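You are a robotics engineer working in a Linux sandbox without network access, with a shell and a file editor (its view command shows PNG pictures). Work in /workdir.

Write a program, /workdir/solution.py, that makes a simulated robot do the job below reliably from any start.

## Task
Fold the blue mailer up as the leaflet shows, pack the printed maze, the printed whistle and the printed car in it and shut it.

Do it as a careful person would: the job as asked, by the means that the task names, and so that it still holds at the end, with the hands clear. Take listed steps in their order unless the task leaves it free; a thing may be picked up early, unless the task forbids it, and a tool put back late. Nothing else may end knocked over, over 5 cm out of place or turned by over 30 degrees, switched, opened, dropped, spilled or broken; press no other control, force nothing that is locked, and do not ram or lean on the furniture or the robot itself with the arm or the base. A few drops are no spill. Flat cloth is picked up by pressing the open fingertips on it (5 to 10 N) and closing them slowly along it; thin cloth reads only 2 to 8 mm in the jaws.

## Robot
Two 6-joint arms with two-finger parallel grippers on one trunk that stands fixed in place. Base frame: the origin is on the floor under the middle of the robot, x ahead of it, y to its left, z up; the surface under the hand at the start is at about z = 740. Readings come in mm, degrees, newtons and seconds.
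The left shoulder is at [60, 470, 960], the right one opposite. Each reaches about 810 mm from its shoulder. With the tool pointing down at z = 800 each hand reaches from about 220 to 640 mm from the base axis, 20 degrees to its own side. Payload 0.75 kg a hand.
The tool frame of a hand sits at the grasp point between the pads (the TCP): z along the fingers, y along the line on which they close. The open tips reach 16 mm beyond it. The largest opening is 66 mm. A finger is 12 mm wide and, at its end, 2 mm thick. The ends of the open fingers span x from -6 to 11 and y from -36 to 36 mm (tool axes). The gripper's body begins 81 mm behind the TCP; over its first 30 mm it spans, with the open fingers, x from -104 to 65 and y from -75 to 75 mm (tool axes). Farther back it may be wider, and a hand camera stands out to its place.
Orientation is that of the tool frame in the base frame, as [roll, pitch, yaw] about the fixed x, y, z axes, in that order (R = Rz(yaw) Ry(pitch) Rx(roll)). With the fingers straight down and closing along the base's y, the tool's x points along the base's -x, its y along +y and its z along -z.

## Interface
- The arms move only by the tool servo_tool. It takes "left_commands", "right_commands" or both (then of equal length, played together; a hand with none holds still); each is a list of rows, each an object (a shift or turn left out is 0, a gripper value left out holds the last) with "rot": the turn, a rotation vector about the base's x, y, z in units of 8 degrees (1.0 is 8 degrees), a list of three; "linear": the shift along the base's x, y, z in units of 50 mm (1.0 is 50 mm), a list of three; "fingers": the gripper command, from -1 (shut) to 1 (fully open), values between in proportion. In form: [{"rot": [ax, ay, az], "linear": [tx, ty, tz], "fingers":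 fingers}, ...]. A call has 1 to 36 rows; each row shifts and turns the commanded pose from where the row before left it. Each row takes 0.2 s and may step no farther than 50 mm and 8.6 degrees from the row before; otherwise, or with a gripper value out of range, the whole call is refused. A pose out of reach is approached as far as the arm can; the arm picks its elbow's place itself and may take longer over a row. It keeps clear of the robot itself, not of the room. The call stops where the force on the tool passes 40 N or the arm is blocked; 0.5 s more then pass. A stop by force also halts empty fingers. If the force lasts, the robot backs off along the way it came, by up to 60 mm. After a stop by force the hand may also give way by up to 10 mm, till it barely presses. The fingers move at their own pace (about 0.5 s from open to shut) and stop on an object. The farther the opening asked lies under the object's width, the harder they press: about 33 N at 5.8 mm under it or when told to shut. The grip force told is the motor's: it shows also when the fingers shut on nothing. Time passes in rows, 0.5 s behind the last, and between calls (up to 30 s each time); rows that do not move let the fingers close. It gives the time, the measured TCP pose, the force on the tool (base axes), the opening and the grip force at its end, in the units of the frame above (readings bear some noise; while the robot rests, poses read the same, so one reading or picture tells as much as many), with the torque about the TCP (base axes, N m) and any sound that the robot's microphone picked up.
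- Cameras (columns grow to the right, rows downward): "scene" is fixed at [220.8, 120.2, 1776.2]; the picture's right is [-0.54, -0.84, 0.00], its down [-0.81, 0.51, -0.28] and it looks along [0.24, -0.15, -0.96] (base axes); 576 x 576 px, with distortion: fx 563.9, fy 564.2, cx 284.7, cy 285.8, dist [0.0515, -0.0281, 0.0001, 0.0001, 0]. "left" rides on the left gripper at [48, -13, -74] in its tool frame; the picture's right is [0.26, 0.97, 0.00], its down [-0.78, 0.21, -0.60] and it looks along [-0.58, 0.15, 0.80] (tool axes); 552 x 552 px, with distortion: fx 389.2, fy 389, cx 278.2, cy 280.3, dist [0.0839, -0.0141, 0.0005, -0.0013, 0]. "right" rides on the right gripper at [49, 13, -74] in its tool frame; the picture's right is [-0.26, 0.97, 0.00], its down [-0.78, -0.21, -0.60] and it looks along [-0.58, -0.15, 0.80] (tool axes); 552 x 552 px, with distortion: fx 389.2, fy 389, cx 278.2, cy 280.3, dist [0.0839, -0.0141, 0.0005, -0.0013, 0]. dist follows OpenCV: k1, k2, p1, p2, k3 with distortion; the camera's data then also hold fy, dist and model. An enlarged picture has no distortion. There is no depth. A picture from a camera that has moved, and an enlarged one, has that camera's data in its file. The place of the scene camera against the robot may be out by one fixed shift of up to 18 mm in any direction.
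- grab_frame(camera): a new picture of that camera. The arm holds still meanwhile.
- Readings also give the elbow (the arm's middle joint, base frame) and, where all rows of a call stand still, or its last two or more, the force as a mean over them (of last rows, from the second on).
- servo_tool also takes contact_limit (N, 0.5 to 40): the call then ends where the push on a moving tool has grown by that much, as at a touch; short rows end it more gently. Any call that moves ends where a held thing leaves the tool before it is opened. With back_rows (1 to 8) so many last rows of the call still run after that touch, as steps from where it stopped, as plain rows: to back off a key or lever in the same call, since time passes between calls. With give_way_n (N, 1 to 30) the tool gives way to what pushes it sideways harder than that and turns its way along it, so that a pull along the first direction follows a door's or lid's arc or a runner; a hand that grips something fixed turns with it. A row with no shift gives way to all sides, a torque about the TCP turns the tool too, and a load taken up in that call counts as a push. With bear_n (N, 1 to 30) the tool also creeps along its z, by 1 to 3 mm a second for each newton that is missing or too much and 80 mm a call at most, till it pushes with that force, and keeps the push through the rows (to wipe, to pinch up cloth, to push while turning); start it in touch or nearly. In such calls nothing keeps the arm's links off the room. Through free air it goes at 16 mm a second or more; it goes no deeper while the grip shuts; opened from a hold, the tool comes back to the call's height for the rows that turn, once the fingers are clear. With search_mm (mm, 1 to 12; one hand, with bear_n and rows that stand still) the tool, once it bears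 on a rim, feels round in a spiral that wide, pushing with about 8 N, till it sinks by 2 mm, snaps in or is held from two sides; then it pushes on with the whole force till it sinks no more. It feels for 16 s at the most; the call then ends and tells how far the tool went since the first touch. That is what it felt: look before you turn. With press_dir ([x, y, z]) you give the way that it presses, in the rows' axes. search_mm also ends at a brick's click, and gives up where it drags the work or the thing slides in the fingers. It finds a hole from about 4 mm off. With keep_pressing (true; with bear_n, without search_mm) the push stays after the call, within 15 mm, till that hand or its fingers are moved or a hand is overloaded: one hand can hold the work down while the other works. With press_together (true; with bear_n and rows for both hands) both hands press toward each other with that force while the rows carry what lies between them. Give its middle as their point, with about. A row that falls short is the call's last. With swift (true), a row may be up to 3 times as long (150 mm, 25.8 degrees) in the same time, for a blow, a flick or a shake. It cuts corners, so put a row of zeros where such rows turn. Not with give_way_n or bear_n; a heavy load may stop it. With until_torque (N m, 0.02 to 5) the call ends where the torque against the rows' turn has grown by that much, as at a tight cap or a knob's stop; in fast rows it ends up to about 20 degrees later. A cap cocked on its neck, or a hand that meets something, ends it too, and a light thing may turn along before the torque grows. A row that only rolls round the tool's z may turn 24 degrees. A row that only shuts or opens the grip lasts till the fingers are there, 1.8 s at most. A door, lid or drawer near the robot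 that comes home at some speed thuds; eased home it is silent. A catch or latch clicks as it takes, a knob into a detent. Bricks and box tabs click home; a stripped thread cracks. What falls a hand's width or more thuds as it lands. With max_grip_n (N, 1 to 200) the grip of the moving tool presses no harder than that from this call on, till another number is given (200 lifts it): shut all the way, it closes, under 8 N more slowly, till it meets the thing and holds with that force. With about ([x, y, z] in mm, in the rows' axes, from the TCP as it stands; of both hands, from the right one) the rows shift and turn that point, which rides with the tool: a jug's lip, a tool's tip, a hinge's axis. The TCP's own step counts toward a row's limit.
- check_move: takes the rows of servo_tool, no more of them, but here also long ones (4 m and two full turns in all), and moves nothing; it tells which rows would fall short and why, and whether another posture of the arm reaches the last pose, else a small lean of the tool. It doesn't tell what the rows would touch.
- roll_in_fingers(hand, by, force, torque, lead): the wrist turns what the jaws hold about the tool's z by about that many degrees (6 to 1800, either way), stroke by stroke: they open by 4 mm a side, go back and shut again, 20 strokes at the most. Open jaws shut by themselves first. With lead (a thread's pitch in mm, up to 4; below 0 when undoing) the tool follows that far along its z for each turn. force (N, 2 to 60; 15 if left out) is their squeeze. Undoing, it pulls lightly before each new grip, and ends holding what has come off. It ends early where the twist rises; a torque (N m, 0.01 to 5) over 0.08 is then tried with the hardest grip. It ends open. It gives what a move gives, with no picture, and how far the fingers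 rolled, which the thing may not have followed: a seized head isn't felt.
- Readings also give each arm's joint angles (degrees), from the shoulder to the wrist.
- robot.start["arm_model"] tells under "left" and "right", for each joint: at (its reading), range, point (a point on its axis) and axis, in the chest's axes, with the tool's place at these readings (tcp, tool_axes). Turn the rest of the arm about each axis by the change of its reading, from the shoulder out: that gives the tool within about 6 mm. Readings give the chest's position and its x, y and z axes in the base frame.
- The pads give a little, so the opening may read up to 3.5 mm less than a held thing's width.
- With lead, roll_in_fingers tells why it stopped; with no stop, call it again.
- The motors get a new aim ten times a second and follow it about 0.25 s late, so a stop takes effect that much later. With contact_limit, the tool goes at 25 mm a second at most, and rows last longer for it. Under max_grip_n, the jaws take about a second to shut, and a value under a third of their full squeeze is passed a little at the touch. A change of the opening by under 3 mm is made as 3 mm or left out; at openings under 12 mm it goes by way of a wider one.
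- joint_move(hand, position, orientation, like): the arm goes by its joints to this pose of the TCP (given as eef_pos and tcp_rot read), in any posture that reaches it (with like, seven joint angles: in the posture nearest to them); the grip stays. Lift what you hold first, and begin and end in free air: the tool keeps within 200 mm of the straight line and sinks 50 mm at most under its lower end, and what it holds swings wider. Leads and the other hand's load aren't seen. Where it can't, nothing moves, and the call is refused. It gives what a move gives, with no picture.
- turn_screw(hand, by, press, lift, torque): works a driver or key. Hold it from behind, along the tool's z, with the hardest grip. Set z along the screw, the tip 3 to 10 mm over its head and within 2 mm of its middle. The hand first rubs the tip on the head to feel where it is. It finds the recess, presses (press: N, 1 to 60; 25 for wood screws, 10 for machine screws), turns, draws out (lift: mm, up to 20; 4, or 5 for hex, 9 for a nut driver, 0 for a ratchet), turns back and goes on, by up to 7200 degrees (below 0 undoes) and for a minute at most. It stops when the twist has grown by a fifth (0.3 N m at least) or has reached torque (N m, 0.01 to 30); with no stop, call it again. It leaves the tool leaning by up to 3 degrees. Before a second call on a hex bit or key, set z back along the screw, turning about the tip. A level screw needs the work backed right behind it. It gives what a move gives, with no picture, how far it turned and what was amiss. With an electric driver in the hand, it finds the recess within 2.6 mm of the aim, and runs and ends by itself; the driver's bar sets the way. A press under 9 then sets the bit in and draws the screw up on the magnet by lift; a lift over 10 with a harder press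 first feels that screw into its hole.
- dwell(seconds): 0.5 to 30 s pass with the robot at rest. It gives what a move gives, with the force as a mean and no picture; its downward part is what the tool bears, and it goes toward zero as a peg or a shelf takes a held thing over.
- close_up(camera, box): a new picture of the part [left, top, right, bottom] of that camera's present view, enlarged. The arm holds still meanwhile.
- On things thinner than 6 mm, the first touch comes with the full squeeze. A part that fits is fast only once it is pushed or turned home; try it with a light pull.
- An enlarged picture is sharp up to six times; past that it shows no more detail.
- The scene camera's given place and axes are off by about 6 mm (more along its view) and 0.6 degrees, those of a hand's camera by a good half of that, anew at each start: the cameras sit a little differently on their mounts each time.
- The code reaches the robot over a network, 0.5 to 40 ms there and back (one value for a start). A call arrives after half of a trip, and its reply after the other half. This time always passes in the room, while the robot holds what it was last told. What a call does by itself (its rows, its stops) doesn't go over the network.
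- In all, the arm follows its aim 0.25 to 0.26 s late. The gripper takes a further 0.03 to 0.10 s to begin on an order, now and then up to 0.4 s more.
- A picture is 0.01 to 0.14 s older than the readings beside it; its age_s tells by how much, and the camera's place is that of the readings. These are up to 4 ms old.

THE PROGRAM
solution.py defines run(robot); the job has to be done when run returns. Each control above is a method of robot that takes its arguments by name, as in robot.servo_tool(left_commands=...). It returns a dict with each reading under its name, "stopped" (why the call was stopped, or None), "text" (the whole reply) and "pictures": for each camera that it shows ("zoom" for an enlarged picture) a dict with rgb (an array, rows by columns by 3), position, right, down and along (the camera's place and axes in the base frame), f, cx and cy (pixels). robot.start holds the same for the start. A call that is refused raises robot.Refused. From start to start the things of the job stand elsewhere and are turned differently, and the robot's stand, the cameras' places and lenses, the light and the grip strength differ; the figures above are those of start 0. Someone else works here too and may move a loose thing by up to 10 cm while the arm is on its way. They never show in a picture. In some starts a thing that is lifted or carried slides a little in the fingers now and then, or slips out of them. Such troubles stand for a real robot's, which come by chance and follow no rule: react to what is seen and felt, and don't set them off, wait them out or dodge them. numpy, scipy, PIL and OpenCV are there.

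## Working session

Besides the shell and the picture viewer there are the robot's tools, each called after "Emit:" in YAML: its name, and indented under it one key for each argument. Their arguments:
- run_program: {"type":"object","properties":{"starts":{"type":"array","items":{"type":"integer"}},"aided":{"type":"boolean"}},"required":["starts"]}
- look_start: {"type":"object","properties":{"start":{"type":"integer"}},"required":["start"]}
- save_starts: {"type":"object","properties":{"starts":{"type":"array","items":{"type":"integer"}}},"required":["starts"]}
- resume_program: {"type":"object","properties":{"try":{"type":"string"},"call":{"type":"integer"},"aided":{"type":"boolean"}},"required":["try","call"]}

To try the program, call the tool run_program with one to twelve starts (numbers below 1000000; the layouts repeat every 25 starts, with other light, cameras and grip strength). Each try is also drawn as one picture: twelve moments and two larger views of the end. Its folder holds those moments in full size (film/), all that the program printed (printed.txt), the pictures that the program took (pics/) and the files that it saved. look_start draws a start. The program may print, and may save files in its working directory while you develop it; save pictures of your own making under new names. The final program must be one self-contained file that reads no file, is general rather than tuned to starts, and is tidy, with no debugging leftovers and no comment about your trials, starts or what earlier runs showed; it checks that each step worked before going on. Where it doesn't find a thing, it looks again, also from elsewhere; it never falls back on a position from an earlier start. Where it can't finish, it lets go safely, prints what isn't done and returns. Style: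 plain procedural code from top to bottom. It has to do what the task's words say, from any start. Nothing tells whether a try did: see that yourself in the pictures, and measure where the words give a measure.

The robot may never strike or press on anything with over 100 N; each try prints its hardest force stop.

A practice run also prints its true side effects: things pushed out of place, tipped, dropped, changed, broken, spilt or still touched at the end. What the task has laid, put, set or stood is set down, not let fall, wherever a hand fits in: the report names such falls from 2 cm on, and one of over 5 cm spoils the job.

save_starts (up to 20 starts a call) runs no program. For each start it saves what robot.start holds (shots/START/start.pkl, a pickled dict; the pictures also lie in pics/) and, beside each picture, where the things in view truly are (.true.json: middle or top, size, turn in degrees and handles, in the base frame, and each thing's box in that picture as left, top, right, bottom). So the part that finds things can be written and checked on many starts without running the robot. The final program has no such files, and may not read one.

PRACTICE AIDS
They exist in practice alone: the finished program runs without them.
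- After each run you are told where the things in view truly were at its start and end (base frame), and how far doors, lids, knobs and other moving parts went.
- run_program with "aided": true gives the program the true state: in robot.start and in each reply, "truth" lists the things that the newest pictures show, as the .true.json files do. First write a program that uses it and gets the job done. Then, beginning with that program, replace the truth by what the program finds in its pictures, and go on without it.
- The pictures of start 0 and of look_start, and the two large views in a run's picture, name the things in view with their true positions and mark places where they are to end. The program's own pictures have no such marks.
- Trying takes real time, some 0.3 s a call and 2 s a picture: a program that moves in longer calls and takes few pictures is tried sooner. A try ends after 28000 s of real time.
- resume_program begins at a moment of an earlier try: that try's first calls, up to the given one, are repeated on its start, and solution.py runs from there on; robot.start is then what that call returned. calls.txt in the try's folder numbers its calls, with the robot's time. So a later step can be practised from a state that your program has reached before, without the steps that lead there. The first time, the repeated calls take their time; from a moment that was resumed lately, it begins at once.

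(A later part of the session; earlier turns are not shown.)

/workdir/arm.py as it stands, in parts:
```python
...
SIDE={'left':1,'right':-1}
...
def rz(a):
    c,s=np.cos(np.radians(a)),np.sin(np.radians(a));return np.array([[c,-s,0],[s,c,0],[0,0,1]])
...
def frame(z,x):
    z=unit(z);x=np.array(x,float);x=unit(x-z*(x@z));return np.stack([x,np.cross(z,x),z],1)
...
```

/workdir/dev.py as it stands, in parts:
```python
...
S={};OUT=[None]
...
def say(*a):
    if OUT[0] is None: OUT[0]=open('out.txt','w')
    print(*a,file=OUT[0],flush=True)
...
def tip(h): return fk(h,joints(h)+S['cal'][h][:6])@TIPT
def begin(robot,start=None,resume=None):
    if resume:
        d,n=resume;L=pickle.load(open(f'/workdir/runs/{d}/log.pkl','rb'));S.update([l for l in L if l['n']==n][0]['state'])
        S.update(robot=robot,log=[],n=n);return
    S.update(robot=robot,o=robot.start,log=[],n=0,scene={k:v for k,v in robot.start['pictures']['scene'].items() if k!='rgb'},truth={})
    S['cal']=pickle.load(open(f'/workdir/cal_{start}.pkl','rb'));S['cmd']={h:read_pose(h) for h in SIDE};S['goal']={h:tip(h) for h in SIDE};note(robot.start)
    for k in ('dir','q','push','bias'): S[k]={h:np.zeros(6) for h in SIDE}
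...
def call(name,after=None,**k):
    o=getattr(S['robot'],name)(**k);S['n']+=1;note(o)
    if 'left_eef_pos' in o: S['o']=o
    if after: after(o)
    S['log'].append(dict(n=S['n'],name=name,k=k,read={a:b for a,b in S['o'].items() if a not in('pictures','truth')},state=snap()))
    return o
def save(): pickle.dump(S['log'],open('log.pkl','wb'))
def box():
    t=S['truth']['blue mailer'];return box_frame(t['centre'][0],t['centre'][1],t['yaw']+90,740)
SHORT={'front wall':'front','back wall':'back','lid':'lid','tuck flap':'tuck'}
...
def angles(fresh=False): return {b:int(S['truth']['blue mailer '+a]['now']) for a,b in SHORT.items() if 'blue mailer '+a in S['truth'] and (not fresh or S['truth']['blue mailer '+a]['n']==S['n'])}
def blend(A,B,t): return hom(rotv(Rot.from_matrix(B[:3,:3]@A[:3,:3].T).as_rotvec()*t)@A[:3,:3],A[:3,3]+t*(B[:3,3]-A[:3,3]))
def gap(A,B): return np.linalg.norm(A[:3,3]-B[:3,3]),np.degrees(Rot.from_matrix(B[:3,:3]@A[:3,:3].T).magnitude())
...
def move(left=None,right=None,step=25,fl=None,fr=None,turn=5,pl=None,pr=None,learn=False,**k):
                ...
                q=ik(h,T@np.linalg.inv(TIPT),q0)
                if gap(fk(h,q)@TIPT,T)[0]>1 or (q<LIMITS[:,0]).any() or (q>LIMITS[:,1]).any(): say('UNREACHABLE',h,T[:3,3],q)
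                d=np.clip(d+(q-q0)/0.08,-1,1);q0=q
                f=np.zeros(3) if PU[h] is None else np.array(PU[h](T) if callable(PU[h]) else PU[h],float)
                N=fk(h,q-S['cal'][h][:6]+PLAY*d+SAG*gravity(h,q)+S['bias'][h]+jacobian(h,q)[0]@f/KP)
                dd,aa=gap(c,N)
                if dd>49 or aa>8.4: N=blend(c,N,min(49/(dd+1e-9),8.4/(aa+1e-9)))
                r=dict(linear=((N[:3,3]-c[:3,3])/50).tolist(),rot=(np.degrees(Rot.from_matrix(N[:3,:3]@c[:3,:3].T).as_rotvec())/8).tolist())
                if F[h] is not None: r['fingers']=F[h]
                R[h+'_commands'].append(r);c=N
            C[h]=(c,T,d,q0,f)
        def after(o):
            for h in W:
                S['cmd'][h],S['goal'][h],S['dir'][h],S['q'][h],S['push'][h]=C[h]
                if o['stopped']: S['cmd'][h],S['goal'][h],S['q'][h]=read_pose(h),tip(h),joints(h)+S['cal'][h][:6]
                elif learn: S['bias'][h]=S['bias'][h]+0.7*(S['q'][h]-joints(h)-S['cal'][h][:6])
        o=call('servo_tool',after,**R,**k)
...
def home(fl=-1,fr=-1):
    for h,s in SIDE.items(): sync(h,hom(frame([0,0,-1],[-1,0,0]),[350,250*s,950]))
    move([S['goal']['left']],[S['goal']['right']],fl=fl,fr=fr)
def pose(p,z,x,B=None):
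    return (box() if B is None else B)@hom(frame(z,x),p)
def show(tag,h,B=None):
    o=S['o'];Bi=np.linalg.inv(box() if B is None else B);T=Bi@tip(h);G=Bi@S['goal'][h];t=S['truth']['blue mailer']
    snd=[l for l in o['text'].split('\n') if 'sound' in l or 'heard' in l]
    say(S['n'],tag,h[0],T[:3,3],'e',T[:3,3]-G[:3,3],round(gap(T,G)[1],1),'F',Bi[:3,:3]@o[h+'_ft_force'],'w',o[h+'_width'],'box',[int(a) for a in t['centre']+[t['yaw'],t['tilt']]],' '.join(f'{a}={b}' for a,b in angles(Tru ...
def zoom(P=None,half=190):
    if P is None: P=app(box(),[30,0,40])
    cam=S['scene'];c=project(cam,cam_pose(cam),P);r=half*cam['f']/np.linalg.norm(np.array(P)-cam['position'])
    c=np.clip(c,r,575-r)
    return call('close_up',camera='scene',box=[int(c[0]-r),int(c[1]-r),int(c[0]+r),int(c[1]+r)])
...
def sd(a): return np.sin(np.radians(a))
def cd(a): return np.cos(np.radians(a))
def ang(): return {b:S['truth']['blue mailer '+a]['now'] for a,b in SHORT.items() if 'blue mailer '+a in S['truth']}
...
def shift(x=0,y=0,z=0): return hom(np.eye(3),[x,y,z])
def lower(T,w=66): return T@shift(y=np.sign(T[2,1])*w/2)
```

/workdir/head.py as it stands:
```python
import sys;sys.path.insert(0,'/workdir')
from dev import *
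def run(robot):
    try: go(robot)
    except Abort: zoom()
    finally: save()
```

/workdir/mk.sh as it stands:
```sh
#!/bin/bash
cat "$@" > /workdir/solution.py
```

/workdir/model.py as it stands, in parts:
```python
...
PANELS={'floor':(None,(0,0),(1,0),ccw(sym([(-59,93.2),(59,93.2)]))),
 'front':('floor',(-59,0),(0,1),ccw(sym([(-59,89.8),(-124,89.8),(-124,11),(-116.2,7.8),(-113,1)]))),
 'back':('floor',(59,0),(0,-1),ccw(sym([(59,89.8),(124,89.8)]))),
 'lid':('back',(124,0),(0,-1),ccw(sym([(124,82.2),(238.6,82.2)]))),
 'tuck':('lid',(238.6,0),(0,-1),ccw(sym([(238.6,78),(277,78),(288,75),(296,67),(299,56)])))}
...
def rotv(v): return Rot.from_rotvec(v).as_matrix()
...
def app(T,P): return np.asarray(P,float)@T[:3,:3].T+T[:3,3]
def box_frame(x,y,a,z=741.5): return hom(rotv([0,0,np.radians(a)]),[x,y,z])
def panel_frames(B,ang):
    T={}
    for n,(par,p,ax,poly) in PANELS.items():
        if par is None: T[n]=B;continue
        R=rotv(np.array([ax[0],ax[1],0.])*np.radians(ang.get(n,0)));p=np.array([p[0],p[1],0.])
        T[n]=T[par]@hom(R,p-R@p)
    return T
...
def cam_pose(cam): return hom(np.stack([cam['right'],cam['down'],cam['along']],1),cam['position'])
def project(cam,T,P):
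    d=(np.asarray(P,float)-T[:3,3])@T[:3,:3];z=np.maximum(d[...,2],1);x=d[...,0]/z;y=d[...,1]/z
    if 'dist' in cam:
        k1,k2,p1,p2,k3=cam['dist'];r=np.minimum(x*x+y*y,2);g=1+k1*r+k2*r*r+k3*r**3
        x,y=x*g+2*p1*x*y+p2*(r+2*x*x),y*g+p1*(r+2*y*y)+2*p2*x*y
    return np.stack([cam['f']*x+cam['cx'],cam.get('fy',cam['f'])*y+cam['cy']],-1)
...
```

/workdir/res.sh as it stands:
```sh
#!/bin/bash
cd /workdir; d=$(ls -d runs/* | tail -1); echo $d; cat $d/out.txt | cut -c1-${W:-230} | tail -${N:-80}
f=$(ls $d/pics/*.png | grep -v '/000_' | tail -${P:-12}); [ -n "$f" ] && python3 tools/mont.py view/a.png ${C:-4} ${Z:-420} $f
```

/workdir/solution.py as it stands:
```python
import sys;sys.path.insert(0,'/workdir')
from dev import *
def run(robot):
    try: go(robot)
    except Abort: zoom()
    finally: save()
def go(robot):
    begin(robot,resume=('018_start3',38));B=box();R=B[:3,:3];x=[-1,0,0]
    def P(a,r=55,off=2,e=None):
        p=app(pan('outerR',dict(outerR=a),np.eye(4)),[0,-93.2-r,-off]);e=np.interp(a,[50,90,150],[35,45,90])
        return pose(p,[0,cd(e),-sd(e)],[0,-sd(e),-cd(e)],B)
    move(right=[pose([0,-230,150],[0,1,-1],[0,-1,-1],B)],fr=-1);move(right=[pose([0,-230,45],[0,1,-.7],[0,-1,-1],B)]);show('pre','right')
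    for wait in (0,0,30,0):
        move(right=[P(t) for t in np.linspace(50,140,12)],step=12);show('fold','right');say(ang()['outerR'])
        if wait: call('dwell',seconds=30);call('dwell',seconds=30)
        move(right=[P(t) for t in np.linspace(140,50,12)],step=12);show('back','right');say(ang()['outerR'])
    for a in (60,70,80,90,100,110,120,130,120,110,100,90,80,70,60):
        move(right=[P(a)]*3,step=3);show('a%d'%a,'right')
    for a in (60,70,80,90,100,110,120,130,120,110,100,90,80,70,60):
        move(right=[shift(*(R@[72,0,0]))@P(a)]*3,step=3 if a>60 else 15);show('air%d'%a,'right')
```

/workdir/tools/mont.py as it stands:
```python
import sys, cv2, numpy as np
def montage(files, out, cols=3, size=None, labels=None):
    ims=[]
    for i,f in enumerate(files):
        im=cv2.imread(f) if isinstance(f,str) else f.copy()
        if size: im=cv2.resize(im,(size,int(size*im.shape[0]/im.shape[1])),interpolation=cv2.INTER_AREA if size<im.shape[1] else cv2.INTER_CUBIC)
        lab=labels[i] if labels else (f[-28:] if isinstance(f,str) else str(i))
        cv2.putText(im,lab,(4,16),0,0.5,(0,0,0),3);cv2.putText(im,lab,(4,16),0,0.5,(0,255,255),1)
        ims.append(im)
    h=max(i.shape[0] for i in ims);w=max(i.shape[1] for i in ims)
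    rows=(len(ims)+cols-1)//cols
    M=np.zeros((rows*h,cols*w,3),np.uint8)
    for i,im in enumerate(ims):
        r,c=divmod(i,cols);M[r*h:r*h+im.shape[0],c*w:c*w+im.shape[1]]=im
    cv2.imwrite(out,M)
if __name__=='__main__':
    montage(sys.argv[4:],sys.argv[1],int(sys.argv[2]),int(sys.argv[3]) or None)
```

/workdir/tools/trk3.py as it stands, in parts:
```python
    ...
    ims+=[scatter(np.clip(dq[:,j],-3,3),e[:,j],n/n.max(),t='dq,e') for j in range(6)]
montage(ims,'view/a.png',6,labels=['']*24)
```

Emit:
resume_program:
  try: "018_start3"
  call: 38
  aided: true

```text
start 3: the program ran to its end; ended at 243 s after 42 calls; force stops 0; side effects: order box is still touched; picture: runs/020_start3/film.png
truly, at the start (base frame, mm): blue mailer middle [325.0, -43.0, 741.0], turned -85.0 degrees; printed maze middle [397.0, 268.0, 748.0], turned -177.0 degrees; blue mailer inside top [329.0, -43.0, 743.0], turned -85.0 degrees; printed whistle middle [603.0, 107.0, 748.0], turned -79.0 degrees; printed car middle [510.0, 215.0, 749.0], turned -163.0 degrees; blue mailer back wall middle [417.0, -36.0, 741.0], turned to -0.0 degrees (shut 90.0, open 0.0); blue mailer right outer wall middle [336.0, -169.0, 741.0], turned to -0.0 degrees (shut 90.0, open 0.0); blue mailer front wall middle [234.0, -51.0, 741.0], turned to 0.0 degrees (shut 90.0, open 0.0); blue mailer right back ear middle [425.0, -152.0, 741.0], turned to 0.0 degrees (shut 90.0, open 0.0); blue mailer left outer wall middle [315.0, 82.0, 741.0], turned to -0.0 degrees (shut 90.0, open 0.0); blue mailer right wall top middle [339.0, -205.0, 741.0], turned to 0.0 degrees (shut 90.0, open 0.0); blue mailer left back ear middle [406.0, 80.0, 741.0], turned to 0.0 degrees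 (shut 90.0, open 0.0); blue mailer right front ear middle [245.0, -167.0, 741.0], turned to -0.0 degrees (shut 90.0, open 0.0); blue mailer lid middle [506.0, -29.0, 741.0], turned to -0.0 degrees (shut 90.0, open 0.0); blue mailer left front ear middle [226.0, 65.0, 741.0], turned to -0.0 degrees (shut 90.0, open 0.0); blue mailer right lid wing middle [515.0, -134.0, 741.0], turned to 0.0 degrees (shut 90.0, open 0.0)
truly, at the end (base frame, mm): blue mailer middle [326.0, -43.0, 741.0], turned -85.0 degrees; printed maze middle [397.0, 268.0, 748.0], turned -177.0 degrees; blue mailer inside top [330.0, -42.0, 743.0], turned -85.0 degrees; printed whistle middle [603.0, 107.0, 748.0], turned -79.0 degrees; printed car middle [510.0, 215.0, 749.0], turned -163.0 degrees; blue mailer left outer wall middle [315.0, 83.0, 742.0], turned to 0.3 degrees (shut 90.0, open 0.0); blue mailer right back ear middle [427.0, -150.0, 742.0], turned to -0.0 degrees (shut 90.0, open 0.0); blue mailer left wall top middle [312.0, 119.0, 742.0], turned to -0.0 degrees (shut 90.0, open 0.0); blue mailer right outer wall middle [335.0, -139.0, 774.0], turned to 83.7 degrees (shut 90.0, open 0.0); blue mailer right inner wall middle [335.0, -137.0, 845.0], turned to 2.8 degrees (shut 90.0, open 0.0); blue mailer left back ear middle [406.0, 81.0, 742.0], turned to 0.3 degrees (shut 90.0, open 0.0); blue mailer left front ear middle [226.0, 65.0, 742.0], turned to 0.3 degrees (shut 90.0, open 0.0); blue mailer left inner wall middle [308.0, 154.0, 742.0], turned to -0.0 degrees (shut 90.0, open 0.0); blue mailer right lid wing middle [517.0, -132.0, 742.0], turned to -0.0 degrees (shut 90.0, open 0.0); blue mailer front wall middle [236.0, -51.0, 742.0], turned to 0.0 degrees (shut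 90.0, open 0.0); blue mailer back wall middle [418.0, -34.0, 741.0], turned to 0.0 degrees (shut 90.0, open 0.0)
truly, parts that move: blue mailer back wall turns from 90 (shut) to 0 (open) degrees: -0 at the start, -0 to -0 on the way, 0 at the end; blue mailer right outer wall turns from 90 (shut) to 0 (open) degrees: -0 at the start, -0 to 140.6 on the way, 83.7 at the end; blue mailer front wall turns from 90 (shut) to 0 (open) degrees: 0 at the start, 0 to 0 on the way, 0 at the end; blue mailer right back ear turns from 90 (shut) to 0 (open) degrees: 0 at the start, 0 to 0 on the way, -0 at the end; blue mailer left outer wall turns from 90 (shut) to 0 (open) degrees: -0 at the start, -0 to 0.4 on the way, 0.3 at the end; blue mailer right wall top turns from 90 (shut) to 0 (open) degrees: 0 at the start, 0 to 12.2 on the way, 12.2 at the end; blue mailer left back ear turns from 90 (shut) to 0 (open) degrees: 0 at the start, 0 to 0.4 on the way, 0.3 at the end; blue mailer right front ear turns from 90 (shut) to 0 (open) degrees: -0 at the start, -0 to -0 on the way, -0 at the end
```

```bash
cd /workdir && ./res.sh | sed 's/w 0.0 box.*\] //; s/topR.*//'
```

```text
runs/020_start3
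40 pre r [   1.2 -229.4   45.4] e [1.2 0.6 0.4] 0.3 F [-7.   1.   4.4] outerR=49 
41 fold r [  1.3 -53.7  39.4] e [ 1.3 -1.4  1.1] 0.3 F [-6.3 -9.3  3.3] outerR=139 
139.2
42 back r [   0.  -129.8   41.1] e [ 0.   0.2 -1.3] 0.4 F [3.  3.2 2. ] outerR=70 
70.4
43 fold r [  1.2 -53.7  38.8] e [ 1.2 -1.4  0.5] 0.2 F [-7.5 -9.6  2.9] outerR=139 
139.6
44 back r [  -1.8 -129.3   41.5] e [-1.8  0.8 -0.8] 0.1 F [2.6 1.3 3.5] outerR=74 
74.8
45 fold r [  1.3 -54.3  39.2] e [ 1.3 -2.   0.8] 0.4 F [-7.7 -9.1  2.7] outerR=138 
138.8
48 back r [  -0.7 -131.2   40.7] e [-0.7 -0.1 -1.7] 0.4 F [1.4 1.4 3. ] outerR=83 
83.7
49 fold r [  0.7 -54.6  38.8] e [ 0.8 -1.2  0.4] 0.4 F [ -7.8 -10.    5.1] outerR=139 
139.8
50 back r [  -2.1 -130.7   40.5] e [-2.   0.4 -1.9] 0.4 F [1.2 1.  3.5] outerR=83 
83.7
51 a60 r [   1.1 -122.5   47. ] e [ 1.2  1.  -1.1] 0.3 F [-2.4 -2.1 -6.4] outerR=83 
52 a70 r [   1.2 -114.1   51.7] e [ 1.3  0.7 -0.8] 0.1 F [-0.8 -2.4 -5.1] outerR=83 
53 a80 r [   2.6 -105.9   54.3] e [ 2.6 -0.2 -1. ] 0.5 F [-1.4 -1.6 -6.3] outerR=83 
54 a90 r [  1.9 -96.2  56.3] e [ 2.  -0.  -0.2] 0.3 F [-1.4 -2.2 -6.1] outerR=89 
55 a100 r [  2.3 -86.   55.9] e [ 2.3  0.6 -0.1] 0.5 F [-0.9 -1.5 -5. ] outerR=100 
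56 a110 r [  2.9 -78.2  52.9] e [ 2.9 -0.9 -1. ] 0.4 F [-6.  -5.5  2.1] outerR=109 
57 a120 r [  2.  -68.9  48.9] e [ 2.1 -0.4 -1.2] 0.1 F [-6.7 -6.6  2.5] outerR=120 
58 a130 r [  1.6 -61.   44.1] e [ 1.6 -0.6 -0.8] 0.3 F [-6.3 -7.4  2.1] outerR=130 
59 a120 r [  0.9 -68.9  49.3] e [ 0.9 -0.5 -0.9] 0.2 F [ 7.8  6.  -4.5] outerR=120 
60 a110 r [  0.7 -76.7  53. ] e [ 0.8  0.6 -0.8] 0.4 F [ 7.6  5.1 -4.4] outerR=110 
61 a100 r [  0.1 -86.4  55.5] e [ 0.2  0.2 -0.5] 0.3 F [ 3.8  3.1 -1.4] outerR=100 
62 a90 r [ -0.2 -96.6  54.8] e [-0.1 -0.4 -1.7] 0.5 F [1.4 1.2 2.5] outerR=89 
63 a80 r [  -0.4 -105.6   53.3] e [-0.3  0.1 -2.1] 0.3 F [1.4 2.3 2.7] outerR=83 
64 a70 r [  -0.7 -113.9   49.7] e [-0.7  1.  -2.8] 0.4 F [2.  2.1 3.5] outerR=83 
65 a60 r [  -0.1 -123.1   46.1] e [ 0.   0.3 -2.1] 0.4 F [1.2 1.  3.7] outerR=83 
66 air60 r [  72.8 -123.3   47.3] e [ 0.9  0.1 -0.8] 0.1 F [-7.4 -0.4  3.6] outerR=83 
67 air70 r [  73.4 -114.8   50.9] e [ 1.5  0.1 -1.6] 0.2 F [-1.5 -1.4 -5.7] outerR=83 
68 air80 r [  73.5 -105.    54.7] e [ 1.6  0.7 -0.6] 0.4 F [ 0.3 -0.5 -5.4] outerR=83 
69 air90 r [ 73.3 -95.7  55.7] e [ 1.4  0.5 -0.8] 0.4 F [-0.9 -1.6 -5. ] outerR=83 
70 air100 r [ 73.8 -87.1  54.4] e [ 1.9 -0.5 -1.6] 0.5 F [ 0.2 -0.9 -5.3] outerR=84 
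71 air110 r [ 74.4 -78.3  53.8] e [ 2.4 -1.  -0. ] 0.4 F [-8.1 -4.8  2.8] outerR=92 
72 air120 r [ 73.9 -69.   50. ] e [ 2.  -0.6 -0.1] 0.6 F [-7.4 -5.2  1.9] outerR=101 
73 air130 r [ 74.1 -61.3  45.8] e [ 2.2 -1.   0.9] 0.5 F [-8.2 -7.   2.3] outerR=110 
74 air120 r [ 72.  -68.   48.9] e [ 0.  -0.6 -1.2] 0.4 F [ 9.7  6.8 -3.9] outerR=103 
75 air110 r [ 72.3 -75.3  51.7] e [ 0.3  1.  -2.1] 0.5 F [ 8.7  5.2 -4.4] outerR=95 
76 air100 r [ 72.5 -84.6  55.7] e [ 0.5  1.  -0.3] 0.5 F [ 8.6  4.  -3.8] outerR=85 
77 air90 r [ 72.  -93.9  54.9] e [-0.   1.3 -1.6] 0.2 F [0.7 1.5 2.8] outerR=83 
78 air80 r [  70.9 -104.    52.2] e [-1.1  0.7 -3.1] 0.4 F [0.8 1.1 1.9] outerR=83 
79 air70 r [  71.6 -112.3   50.9] e [-0.4  1.6 -1.6] 0.4 F [1.7 1.  3.2] outerR=83 
80 air60 r [  71.7 -121.5   46. ] e [-0.3  1.  -2.2] 0.4 F [1.2 1.4 3.1] outerR=83 ls: cannot access 'runs/020_start3/pics/*.png': No such file or directory
```

```bash
cd /workdir
cat tools/rd.py; cat > tools/lay.py <<'EOF'
import sys;sys.path.insert(0,'/workdir')
import pickle,json
from model import *
k=0.34;X,Y=np.meshgrid(np.arange(850,100,-1/k),np.arange(480,-480,-1/k),indexing='ij');out=[]
B=box_frame(*map(float,sys.argv[1:4]))
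for s in range(25):
    c=pickle.load(open(f'shots/{s}/start.pkl','rb'))['pictures']['scene']
    q=project(c,cam_pose(c),np.stack([X,Y,0*X+740],-1)).astype(np.float32)
    im=cv2.remap(c['rgb'][...,::-1].copy(),q[...,0],q[...,1],cv2.INTER_LINEAR)
    for n,T in panel_frames(B,{}).items():
        p=PANELS[n][3];W=app(T,np.c_[p,0*p[:,0]]);cv2.polylines(im,[np.c_[(480-W[:,1])*k,(850-W[:,0])*k].astype(np.int32)],True,(0,255,255),1)
    cv2.putText(im,str(s),(3,15),0,.5,(0,0,255),2);out.append(im)
cv2.imwrite('view/a.png',np.vstack([np.hstack(out[i:i+5]) for i in range(0,25,5)]))
EOF
python3 tools/lay.py 350 -50 0
```

```text
import sys,glob,pickle,json,numpy as np,cv2
sys.path.insert(0,'/workdir');sys.path.insert(0,'/workdir/tools')
from mont import montage
from model import *
np.set_printoptions(precision=1,suppress=True,linewidth=200)
def loadcam(f):
    cam={k:(np.array(v) if isinstance(v,list) else v) for k,v in json.load(open(f[:-3]+'json')).items()};cam['rgb']=cv2.imread(f)[...,::-1].copy();return cam
def loadrun(d):
    L=pickle.load(open(d+'/log.pkl','rb'));F=[f for f in sorted(glob.glob(d+'/pics/*.png')) if not f.split('/')[-1].startswith('000')]
    P=[l for l in L if l['name'] in('grab_frame','close_up')]
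    assert len(P)==len(F),(len(P),len(F))
    for l,f in zip(P,F): l['cam']=loadcam(f);l['file']=f
    return L,P
def tcp(r,h): return hom(Rot.from_euler('xyz',r[h+'_tcp_rot'],degrees=True).as_matrix(),r[h+'_eef_pos'])
def last(): return sorted(glob.glob('/workdir/runs/*'))[-1]
```

View /workdir/view/a.png

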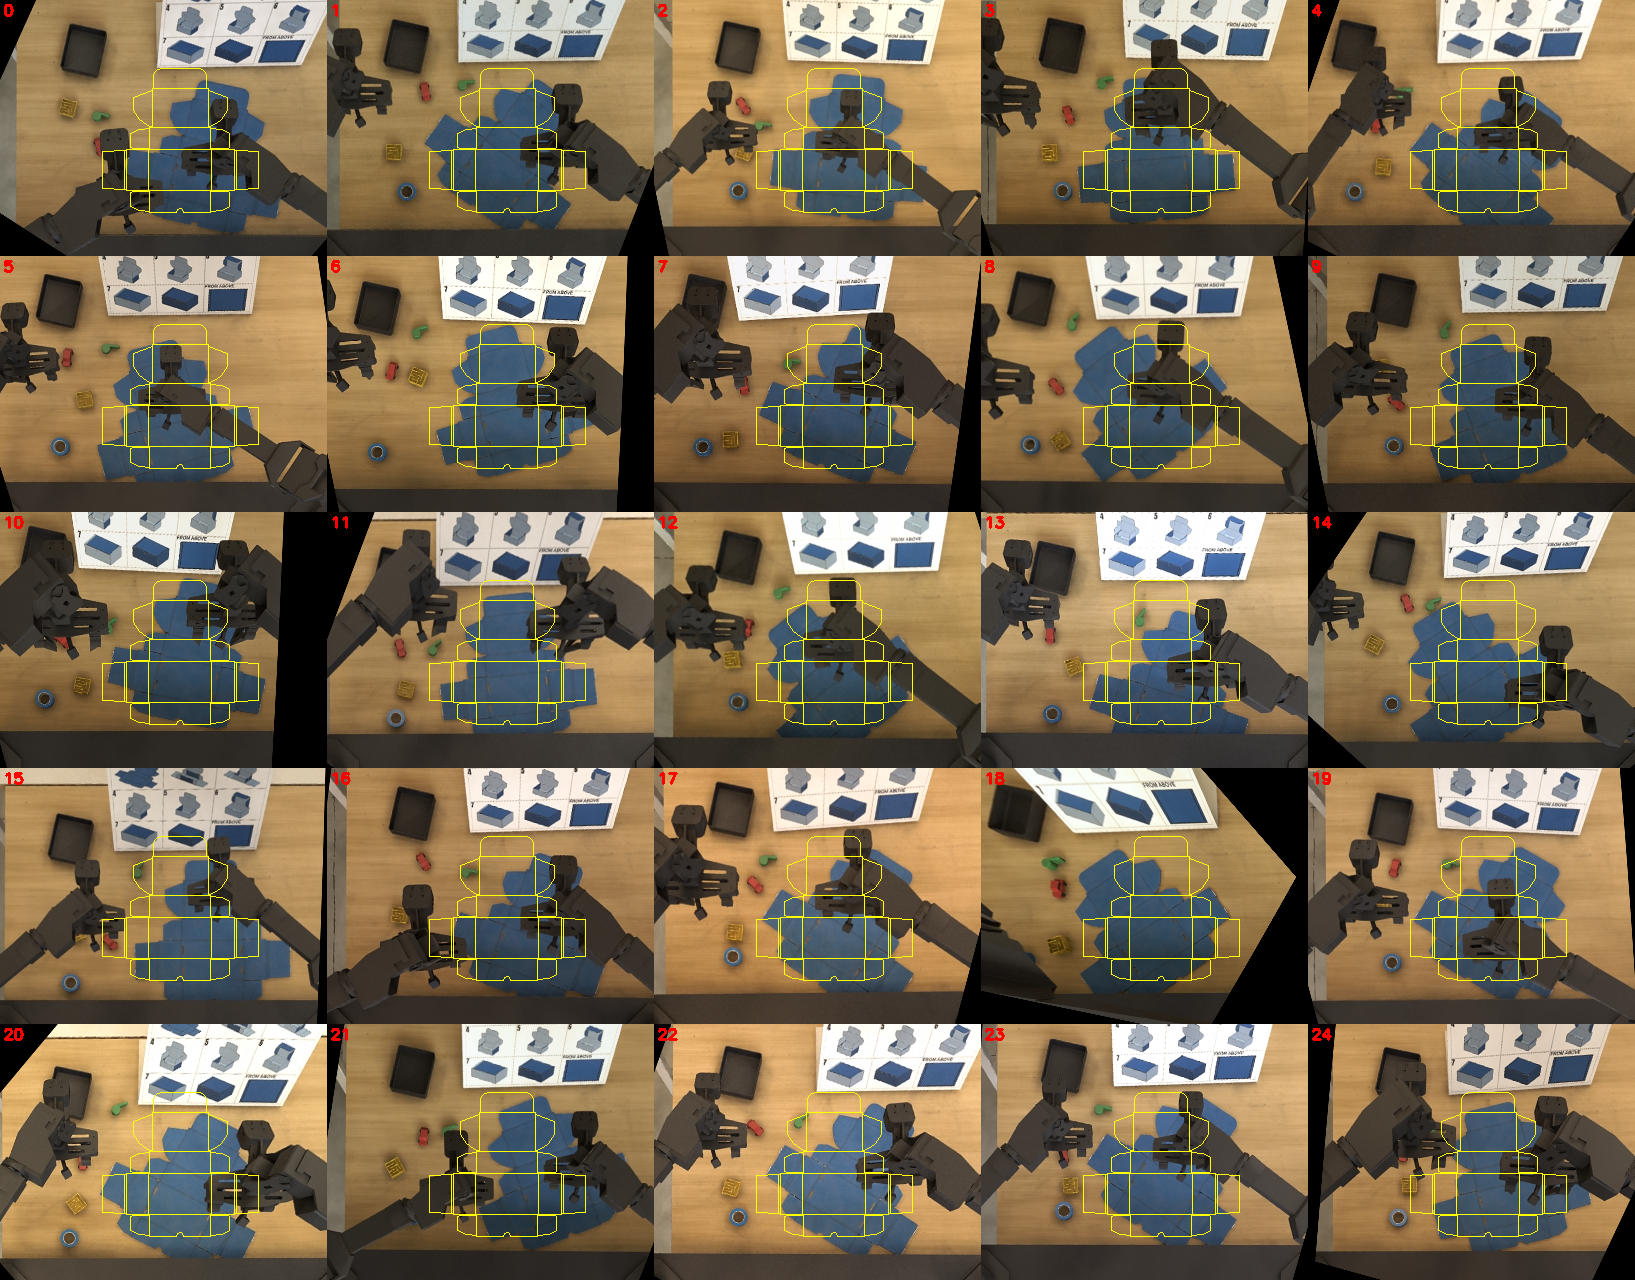

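```bash
cd /workdir
cat > tools/cen.py <<'EOF'
import sys;sys.path.insert(0,'/workdir')
import json,glob,pickle
from dev import *
D={};rows=[]
for s in range(25):
    T={t['name']:t for f in glob.glob(f'shots/{s}/pics/*.true.json') for t in json.load(open(f))['things']}
    t=T['blue mailer'];B=box_frame(*t['centre'][:2],t['yaw']+90)
    for a,b in SHORT.items():
        if 'blue mailer '+a in T: D.setdefault(b,[]).append(app(np.linalg.inv(B),T['blue mailer '+a]['centre']))
    print(s,t['centre'][:2],t['yaw']+90,[(n[8:11],[int(a) for a in T[n]['centre'][:2]],int(T[n]['yaw'])) for n in('printed maze','printed whistle','printed car') if n in T])
print({k:np.mean(v,0)[:2].round(1).tolist() for k,v in D.items()})
EOF
python3 tools/cen.py
```

```text
0 [324.0, -118.0] -12.0 [('maz', [542, 275], 166), ('whi', [515, 180], -104), ('car', [430, 184], -164)]
1 [338.0, -37.0] -35.0 [('maz', [400, 268], 179), ('whi', [596, 57], -87), ('car', [578, 177], -169)]
2 [330.0, -95.0] -7.0 [('maz', [400, 212], 160), ('whi', [474, 158], -100), ('car', [537, 217], -147)]
3 [325.0, -43.0] 5.0 [('maz', [397, 268], -177), ('whi', [603, 107], -79), ('car', [510, 215], -163)]
4 [308.0, -42.0] -38.0 [('maz', [358, 247], 174), ('whi', [574, 185], -88), ('car', [487, 267], 172)]
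5 [297.0, -59.0] 15.0 [('maz', [422, 209], -171), ('whi', [569, 135], -95), ('car', [546, 260], 171)]
6 [362.0, -75.0] 15.0 [('maz', [507, 213], 158), ('whi', [639, 206], -71), ('car', [526, 291], 162)]
7 [344.0, -62.0] -22.0 [('maz', [308, 250], -179), ('whi', [528, 73], -91), ('car', [467, 213], -170)]
8 [362.0, -28.0] 38.0 [('maz', [298, 242], -149), ('whi', [643, 206], -44), ('car', [457, 259], -139)]
9 [314.0, -104.0] 21.0 [('maz', [513, 267], -174), ('whi', [623, 76], -42), ('car', [412, 225], -132)]
10 [342.0, -88.0] -12.0 [('maz', [323, 220], 169), ('whi', [500, 135], -52), ('car', [460, 279], -128)]
11 [308.0, -82.0] 6.0 [('maz', [320, 250], 166), ('whi', [442, 162], -54), ('car', [444, 268], -165)]
12 [303.0, -90.0] 38.0 [('maz', [410, 249], -173), ('whi', [606, 103], -78), ('car', [505, 205], 166)]
13 [238.0, -60.0] -17.0 [('maz', [374, 218], -160), ('whi', [515, 20], -36), ('car', [468, 289], 177)]
14 [301.0, -44.0] 32.0 [('maz', [458, 281], 153), ('whi', [576, 109], -70), ('car', [580, 188], -157)]
15 [304.0, -137.0] 1.0 [('maz', [382, 263], -157), ('whi', [569, 77], -37), ('car', [356, 168], -134)]
16 [300.0, -108.0] -19.0 [('maz', [412, 267], 175), ('whi', [535, 63], -101), ('car', [570, 200], -147)]
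17 [312.0, -73.0] -33.0 [('maz', [355, 224], 174), ('whi', [561, 127], -91), ('car', [494, 166], -137)]
18 [328.0, -47.0] 34.0 [('maz', [327, 223], -163), ('whi', [565, 237], -79), ('car', [494, 227], 174)]
19 [338.0, -56.0] -31.0 [('maz', [452, 262], 177), ('whi', [570, 56], -108), ('car', [566, 221], 163)]
20 [309.0, -36.0] -27.0 [('maz', [335, 259], -142), ('whi', [612, 132], -71), ('car', [461, 242], -177)]
21 [345.0, -199.0] 22.0 [('maz', [426, 280], -150), ('whi', [535, 118], -75), ('car', [519, 197], 172)]
22 [337.0, -72.0] -31.0 [('maz', [371, 252], 164), ('whi', [568, 46], -62), ('car', [549, 184], -132)]
23 [344.0, -55.0] -33.0 [('maz', [359, 212], -176), ('whi', [579, 118], -101), ('car', [450, 233], -173)]
24 [328.0, -103.0] 13.0 [('maz', [382, 199], -179), ('whi', [546, 121], -108), ('car', [480, 216], 171)]
{'front': [-91.3, 0.1], 'back': [91.7, -0.0], 'lid': [181.4, -0.2], 'outerL': [0.1, 126.1], 'topL': [0.1, 161.8], 'innerL': [0.0, 197.2], 'earFL': [-90.2, 116.2], 'earBL': [90.3, 116.0], 'wingL': [182.2, 105.7], 'outerR': [-0.2, -126.0], 'earBR': [90.0, -116.4], 'topR': [-0.3, -161.9], 'innerR': [-0.4, -196.8], 'earFR': [-90.3, -116.2], 'wingR': [181.5, -107.0], 'tuck': [267.6, -0.1]}
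```

```bash
cd /workdir && python3 - <<'EOF'
s=open('dev.py').read()
s=s.replace('''def box():
    t=S['truth']['blue mailer'];return box_frame(t['centre'][0],t['centre'][1],t['yaw']+90,740)''','''CEN={'front':(-91.5,0),'back':(91.5,0),'lid':(181.4,0),'tuck':(267.6,0),'floor':(0,0)}
for n,s in (('L',1),('R',-1)):
    for a,c in (('outer',(0,126)),('top',(0,161.8)),('inner',(0,197)),('earF',(-90.2,116.2)),('earB',(90.2,116.2)),('wing',(182,106.3))): CEN[a+n]=(c[0],c[1]*s)
def box():
    T=S['truth'];t=T['blue mailer'];F=panel_frames(np.eye(4),ang())
    N=[(a,b) for a,b in [(' '+a,b) for a,b in SHORT.items()]+[('','floor')] if 'blue mailer'+a in T and T['blue mailer'+a]['n']==t['n'] and b not in('lid','tuck','wingL','wingR')]
    P=np.array([app(F[b],[*CEN[b],0])[:2] for a,b in N]);Q=np.array([T['blue mailer'+a]['centre'][:2] for a,b in N])
    p,q=P-P.mean(0),Q-Q.mean(0);a=np.arctan2((p[:,0]*q[:,1]-p[:,1]*q[:,0]).sum(),(p*q).sum())
    if len(N)<5: return box_frame(*t['centre'][:2],t['yaw']+90,740)
    return box_frame(*(Q.mean(0)-rz(np.degrees(a))[:2,:2]@P.mean(0)),np.degrees(a),740)''')
s=s.replace("if F[h] is not None: r['fingers']=F[h]","if F[h] is not None: r['fingers']=float(F[h](i+m,n) if callable(F[h]) else F[h])")
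s=s.replace('''    say(S['n'],tag,h[0],T[:3,3],'e',T[:3,3]-G[:3,3],round(gap(T,G)[1],1),'F',Bi[:3,:3]@o[h+'_ft_force'],'w',o[h+'_width'],'box',[int(a) for a in t['centre']+[t['yaw'],t['tilt']]],' '.join(f'{a}={b}' for a,b in angles(True).items() if b),*snd)''',
'''    I=lambda v:','.join('%.0f'%a for a in v);old=S.setdefault('shown',{});new=dict(angles(True),box=I(t['centre']+[t['yaw']+90,t['tilt']]))
    say(S['n'],tag,h[0],'e',I(T[:3,3]-G[:3,3]),'F',I(Bi[:3,:3]@o[h+'_ft_force']),'w%.0f'%o[h+'_width'],' '.join(f'{a}={b}' for a,b in new.items() if (b!=old.get(a) if a=='box' else abs(b-old.get(a,0))>1) and not old.update({a:b})),*snd)''')
s+='''
def go1(h,way,f=None,p=None,**k): return move(**{h:way,'f'+h[0]:f,'p'+h[0]:p},**k)
def wait(t): return call('dwell',seconds=t)
def up(T,d): return shift(z=d)@T
def back(T,d): return T@shift(z=-d)
def other(h): return 'left' if h=='right' else 'right'
def lean(h,t,fwd=0): return rotv([0,np.radians(fwd),0])@[0,-SIDE[h]*sd(t),-cd(t)]
def hold(h,T,force=16):
    go1(h,[up(T,70)],f=-1);go1(h,[up(T,12)],step=15);go1(h,[up(T,2)],step=4);go1(h,[up(T,2)],p=[0,0,-force])
def unhold(h,d=70):
    go1(h,[up(S['goal'][h],10)],step=5);go1(h,[up(S['goal'][h],d)])
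'''
open('dev.py','w').write(s)
EOF
cat > exp/s1.py <<'EOF'
def drag(goal,pts):
    B=box();G=box_frame(*goal,740)
    P=lambda B,h,z:hom(frame(lean(h,18),[-1,0,0]),app(B,[*pts[h],z]))
    move(*[[P(B,h,70)] for h in SIDE],fl=-1,fr=-1);move(*[[P(B,h,12)] for h in SIDE],step=15);move(*[[P(B,h,2)] for h in SIDE],step=4)
    f=[0,0,-6];move(*[[P(B,h,2)] for h in SIDE],pl=f,pr=f);show('press','left');show('press','right')
    move(*[[P(blend(B,G,t),h,2) for t in np.linspace(0,1,9)[1:]] for h in SIDE],pl=f,pr=f,step=8);show('drag','left');show('drag','right')
    move(*[[P(G,h,10),P(G,h,70)] for h in SIDE],step=12);show('up','right')
def back1():
    B=box();h='right'
    hold('left',pose([-25,45,0],lean('left',28),[0,-1,0],B),18);show('hold','left')
    P=lambda v,z,t=15:lower(pose([190,v,z],lean(h,t),[-1,0,0],B))
    go1(h,[P(-147,60)],f=1);go1(h,[P(-146,8)],step=12);go1(h,[P(-146,1.5)],step=3);go1(h,[P(-131,.5)],step=2);show('in',h)
    for z0,z1 in ((0,12),(12,24),(24,38)):
        go1(h,[P(-131+a*a/100,a) for a in np.linspace(z0,z1,5)[1:]],step=4);show('up',h)
    zoom(app(B,[150,-80,0]),150);wait(5);show('waited',h)
    go1(h,[P(-160,40)],step=8);show('off',h)
def go(robot):
    begin(robot,3);home()
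    drag((305,-100,0),dict(left=(90,115),right=(90,-115)))
    back1();zoom()
EOF
./mk.sh head.py exp/s1.py
```

```text
(no output)
```

Emit:
run_program:
  starts: [3]
  aided: true

```text
start 3: the program ran to its end; ended at 41 s after 24 calls; force stops 0; side effects: order box is still touched; picture: runs/021_start3/film.png
truly, at the start (base frame, mm): blue mailer middle [325.0, -43.0, 741.0], turned -85.0 degrees; printed maze middle [397.0, 268.0, 748.0], turned -177.0 degrees; blue mailer inside top [329.0, -43.0, 743.0], turned -85.0 degrees; printed whistle middle [603.0, 107.0, 748.0], turned -79.0 degrees; printed car middle [510.0, 215.0, 749.0], turned -163.0 degrees; blue mailer back wall middle [417.0, -36.0, 741.0], turned to -0.0 degrees (shut 90.0, open 0.0); blue mailer right outer wall middle [336.0, -169.0, 741.0], turned to -0.0 degrees (shut 90.0, open 0.0); blue mailer front wall middle [234.0, -51.0, 741.0], turned to 0.0 degrees (shut 90.0, open 0.0); blue mailer right back ear middle [425.0, -152.0, 741.0], turned to 0.0 degrees (shut 90.0, open 0.0); blue mailer left outer wall middle [315.0, 82.0, 741.0], turned to -0.0 degrees (shut 90.0, open 0.0); blue mailer right wall top middle [339.0, -205.0, 741.0], turned to 0.0 degrees (shut 90.0, open 0.0); blue mailer left back ear middle [406.0, 80.0, 741.0], turned to 0.0 degrees (shut 90.0, open 0.0); blue mailer right front ear middle [245.0, -167.0, 741.0], turned to -0.0 degrees (shut 90.0, open 0.0); blue mailer lid middle [506.0, -29.0, 741.0], turned to -0.0 degrees (shut 90.0, open 0.0); blue mailer left front ear middle [226.0, 65.0, 741.0], turned to -0.0 degrees (shut 90.0, open 0.0); blue mailer right lid wing middle [515.0, -134.0, 741.0], turned to 0.0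 degrees (shut 90.0, open 0.0)
truly, at the end (base frame, mm): blue mailer middle [310.0, -91.0, 741.0], turned -90.0 degrees; printed maze middle [397.0, 268.0, 748.0], turned -177.0 degrees; blue mailer inside top [314.0, -91.0, 743.0], turned -90.0 degrees; printed whistle middle [603.0, 107.0, 748.0], turned -79.0 degrees; printed car middle [510.0, 215.0, 749.0], turned -163.0 degrees; blue mailer right lid wing middle [491.0, -198.0, 742.0], turned to 0.3 degrees (shut 90.0, open 0.0); blue mailer left outer wall middle [311.0, 35.0, 741.0], turned to 0.0 degrees (shut 90.0, open 0.0); blue mailer front wall middle [219.0, -90.0, 742.0], turned to 0.1 degrees (shut 90.0, open 0.0); blue mailer left front ear middle [221.0, 26.0, 742.0], turned to 0.0 degrees (shut 90.0, open 0.0); blue mailer left wall top middle [311.0, 71.0, 742.0], turned to -0.0 degrees (shut 90.0, open 0.0); blue mailer right back ear middle [399.0, -208.0, 742.0], turned to 0.0 degrees (shut 90.0, open 0.0); blue mailer back wall middle [402.0, -92.0, 741.0], turned to -0.0 degrees (shut 90.0, open 0.0); blue mailer left back ear middle [401.0, 25.0, 741.0], turned to 0.0 degrees (shut 90.0, open 0.0); blue mailer lid middle [491.0, -92.0, 742.0], turned to 0.0 degrees (shut 90.0, open 0.0); blue mailer left inner wall middle [311.0, 106.0, 742.0], turned to -0.0 degrees (shut 90.0, open 0.0); blue mailer tuck flap middle [578.0, -93.0, 742.0], turned to -0.0 degrees (shut 90.0, open 0.0)
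truly, parts that move: blue mailer back wall turns from 90 (shut) to 0 (open) degrees: -0 at the start, -0 to 1.1 on the way, -0 at the end; blue mailer right outer wall turns from 90 (shut) to 0 (open) degrees: -0 at the start, -0 to -0 on the way, 0 at the end; blue mailer front wall turns from 90 (shut) to 0 (open) degrees: 0 at the start, 0 to 0.1 on the way, 0.1 at the end; blue mailer right back ear turns from 90 (shut) to 0 (open) degrees: 0 at the start, -0.1 to 0 on the way, 0 at the end; blue mailer left outer wall turns from 90 (shut) to 0 (open) degrees: -0 at the start, -0 to -0 on the way, 0 at the end; blue mailer right wall top turns from 90 (shut) to 0 (open) degrees: 0 at the start, 0 to 0 on the way, 0 at the end; blue mailer left back ear turns from 90 (shut) to 0 (open) degrees: 0 at the start, 0 to 0 on the way, 0 at the end; blue mailer right front ear turns from 90 (shut) to 0 (open) degrees: -0 at the start, -0 to -0 on the way, -0 at the end
```

```bash
cd /workdir && C=2 Z=500 ./res.sh
```

```text
runs/021_start3
7 press l e -3,2,-1 F -6,8,10 w0 box=325,-43,741,5,0
7 press r e -1,-2,2 F -2,-2,13 w0 
8 drag l e 3,6,-1 F -6,10,9 w0 box=310,-90,741,-1,0
8 drag r e -1,1,2 F 8,7,2 w0 
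9 up r e 1,-0,-1 F -1,-0,-6 w0 box=310,-92,741,-1,0
13 hold l e -1,-1,-0 F 4,-5,16 w0 box=310,-91,741,-1,0
17 in r e 2,-6,1 F -11,-9,3 w66 
18 up r e 2,-7,-2 F 3,-2,-6 w66 wingR=5 box=310,-91,741,0,0
19 up r e -1,-1,-1 F -1,-1,-6 w66 wingR=0
20 up r e -1,-0,-1 F -1,-1,-6 w66 
22 waited r e 1,1,3 F 2,2,-4 w66 
23 off r e -2,0,-1 F 11,6,-4 w66 
```

```bash
cd /workdir && cat > exp/e12.py <<'EOF'
def go(robot):
    begin(robot,resume=('021_start3',13));h='right';B=box();R=B[:3,:3]
    for t,dl in ((15,8),(5,8),(5,12),(25,8),(15,4)):
        B=box()
        P=lambda v,z:lower(pose([190,v,z],lean(h,t),[-1,0,0],B))
        def rep(tag):
            T=tip('right');p=(np.linalg.inv(B)@T@shift(y=-33*np.sign(T[2,1])))[:3,3];A=ang()
            say(t,dl,tag,p,'F',R.T@S['o']['right_ft_force'],[A[k] for k in('back','lid','wingR')]);return p
        go1(h,[P(-147,40)],f=1);go1(h,[P(-146,8)],step=12);go1(h,[P(-146,-3)],step=3);z0=rep('down')[2]-0.5
        go1(h,[P(-146,z0),P(-138.7+dl,z0)],step=2);rep('in');z1=z0
        for z in (5,10,16,24,34):
            go1(h,[P(-138.7+dl+a*a/130,a) for a in np.linspace(z1,z,4)[1:]],step=4);rep('up');z1=z
        go1(h,[P(-160,35)],step=10);rep('off')
EOF
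./mk.sh head.py exp/e12.py
```

```text
(no output)
```

Emit:
resume_program:
  try: "021_start3"
  call: 13
  aided: true

```text
start 3: the program ran to its end; ended at 88 s after 50 calls; force stops 0; side effects: order box is still touched; picture: runs/022_start3/film.png
truly, at the start (base frame, mm): blue mailer middle [325.0, -43.0, 741.0], turned -85.0 degrees; printed maze middle [397.0, 268.0, 748.0], turned -177.0 degrees; blue mailer inside top [329.0, -43.0, 743.0], turned -85.0 degrees; printed whistle middle [603.0, 107.0, 748.0], turned -79.0 degrees; printed car middle [510.0, 215.0, 749.0], turned -163.0 degrees; blue mailer back wall middle [417.0, -36.0, 741.0], turned to -0.0 degrees (shut 90.0, open 0.0); blue mailer right outer wall middle [336.0, -169.0, 741.0], turned to -0.0 degrees (shut 90.0, open 0.0); blue mailer front wall middle [234.0, -51.0, 741.0], turned to 0.0 degrees (shut 90.0, open 0.0); blue mailer right back ear middle [425.0, -152.0, 741.0], turned to 0.0 degrees (shut 90.0, open 0.0); blue mailer left outer wall middle [315.0, 82.0, 741.0], turned to -0.0 degrees (shut 90.0, open 0.0); blue mailer right wall top middle [339.0, -205.0, 741.0], turned to 0.0 degrees (shut 90.0, open 0.0); blue mailer left back ear middle [406.0, 80.0, 741.0], turned to 0.0 degrees (shut 90.0, open 0.0); blue mailer right front ear middle [245.0, -167.0, 741.0], turned to -0.0 degrees (shut 90.0, open 0.0); blue mailer lid middle [506.0, -29.0, 741.0], turned to -0.0 degrees (shut 90.0, open 0.0); blue mailer left front ear middle [226.0, 65.0, 741.0], turned to -0.0 degrees (shut 90.0, open 0.0); blue mailer right lid wing middle [515.0, -134.0, 741.0], turned to 0.0 degrees (shut 90.0, open 0.0)
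truly, at the end (base frame, mm): blue mailer middle [313.0, -88.0, 741.0], turned -88.0 degrees; printed maze middle [397.0, 268.0, 748.0], turned -177.0 degrees; blue mailer inside top [317.0, -88.0, 743.0], turned -88.0 degrees; printed whistle middle [603.0, 107.0, 748.0], turned -79.0 degrees; printed car middle [510.0, 215.0, 749.0], turned -163.0 degrees; blue mailer right lid wing middle [499.0, -187.0, 742.0], turned to 0.8 degrees (shut 90.0, open 0.0); blue mailer left outer wall middle [308.0, 38.0, 742.0], turned to 0.0 degrees (shut 90.0, open 0.0); blue mailer front wall middle [222.0, -92.0, 742.0], turned to 0.1 degrees (shut 90.0, open 0.0); blue mailer left front ear middle [218.0, 24.0, 742.0], turned to 0.0 degrees (shut 90.0, open 0.0); blue mailer right back ear middle [408.0, -201.0, 742.0], turned to 0.0 degrees (shut 90.0, open 0.0); blue mailer left wall top middle [307.0, 74.0, 742.0], turned to -0.0 degrees (shut 90.0, open 0.0); blue mailer back wall middle [405.0, -84.0, 741.0], turned to -0.0 degrees (shut 90.0, open 0.0); blue mailer left back ear middle [399.0, 32.0, 741.0], turned to 0.0 degrees (shut 90.0, open 0.0); blue mailer lid middle [495.0, -81.0, 742.0], turned to 0.0 degrees (shut 90.0, open 0.0); blue mailer left inner wall middle [305.0, 109.0, 742.0], turned to -0.0 degrees (shut 90.0, open 0.0); blue mailer tuck flap middle [581.0, -77.0, 742.0], turned to -0.0 degrees (shut 90.0, open 0.0)
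truly, parts that move: blue mailer back wall turns from 90 (shut) to 0 (open) degrees: -0 at the start, -0 to 2 on the way, -0 at the end; blue mailer right outer wall turns from 90 (shut) to 0 (open) degrees: -0 at the start, -0 to -0 on the way, 0 at the end; blue mailer front wall turns from 90 (shut) to 0 (open) degrees: 0 at the start, 0 to 0.1 on the way, 0.1 at the end; blue mailer right back ear turns from 90 (shut) to 0 (open) degrees: 0 at the start, -0.1 to 0 on the way, 0 at the end; blue mailer left outer wall turns from 90 (shut) to 0 (open) degrees: -0 at the start, -0 to -0 on the way, 0 at the end; blue mailer right wall top turns from 90 (shut) to 0 (open) degrees: 0 at the start, 0 to 0 on the way, 0 at the end; blue mailer left back ear turns from 90 (shut) to 0 (open) degrees: 0 at the start, 0 to 0 on the way, 0 at the end; blue mailer right front ear turns from 90 (shut) to 0 (open) degrees: -0 at the start, -0 to -0 on the way, -0 at the end
```

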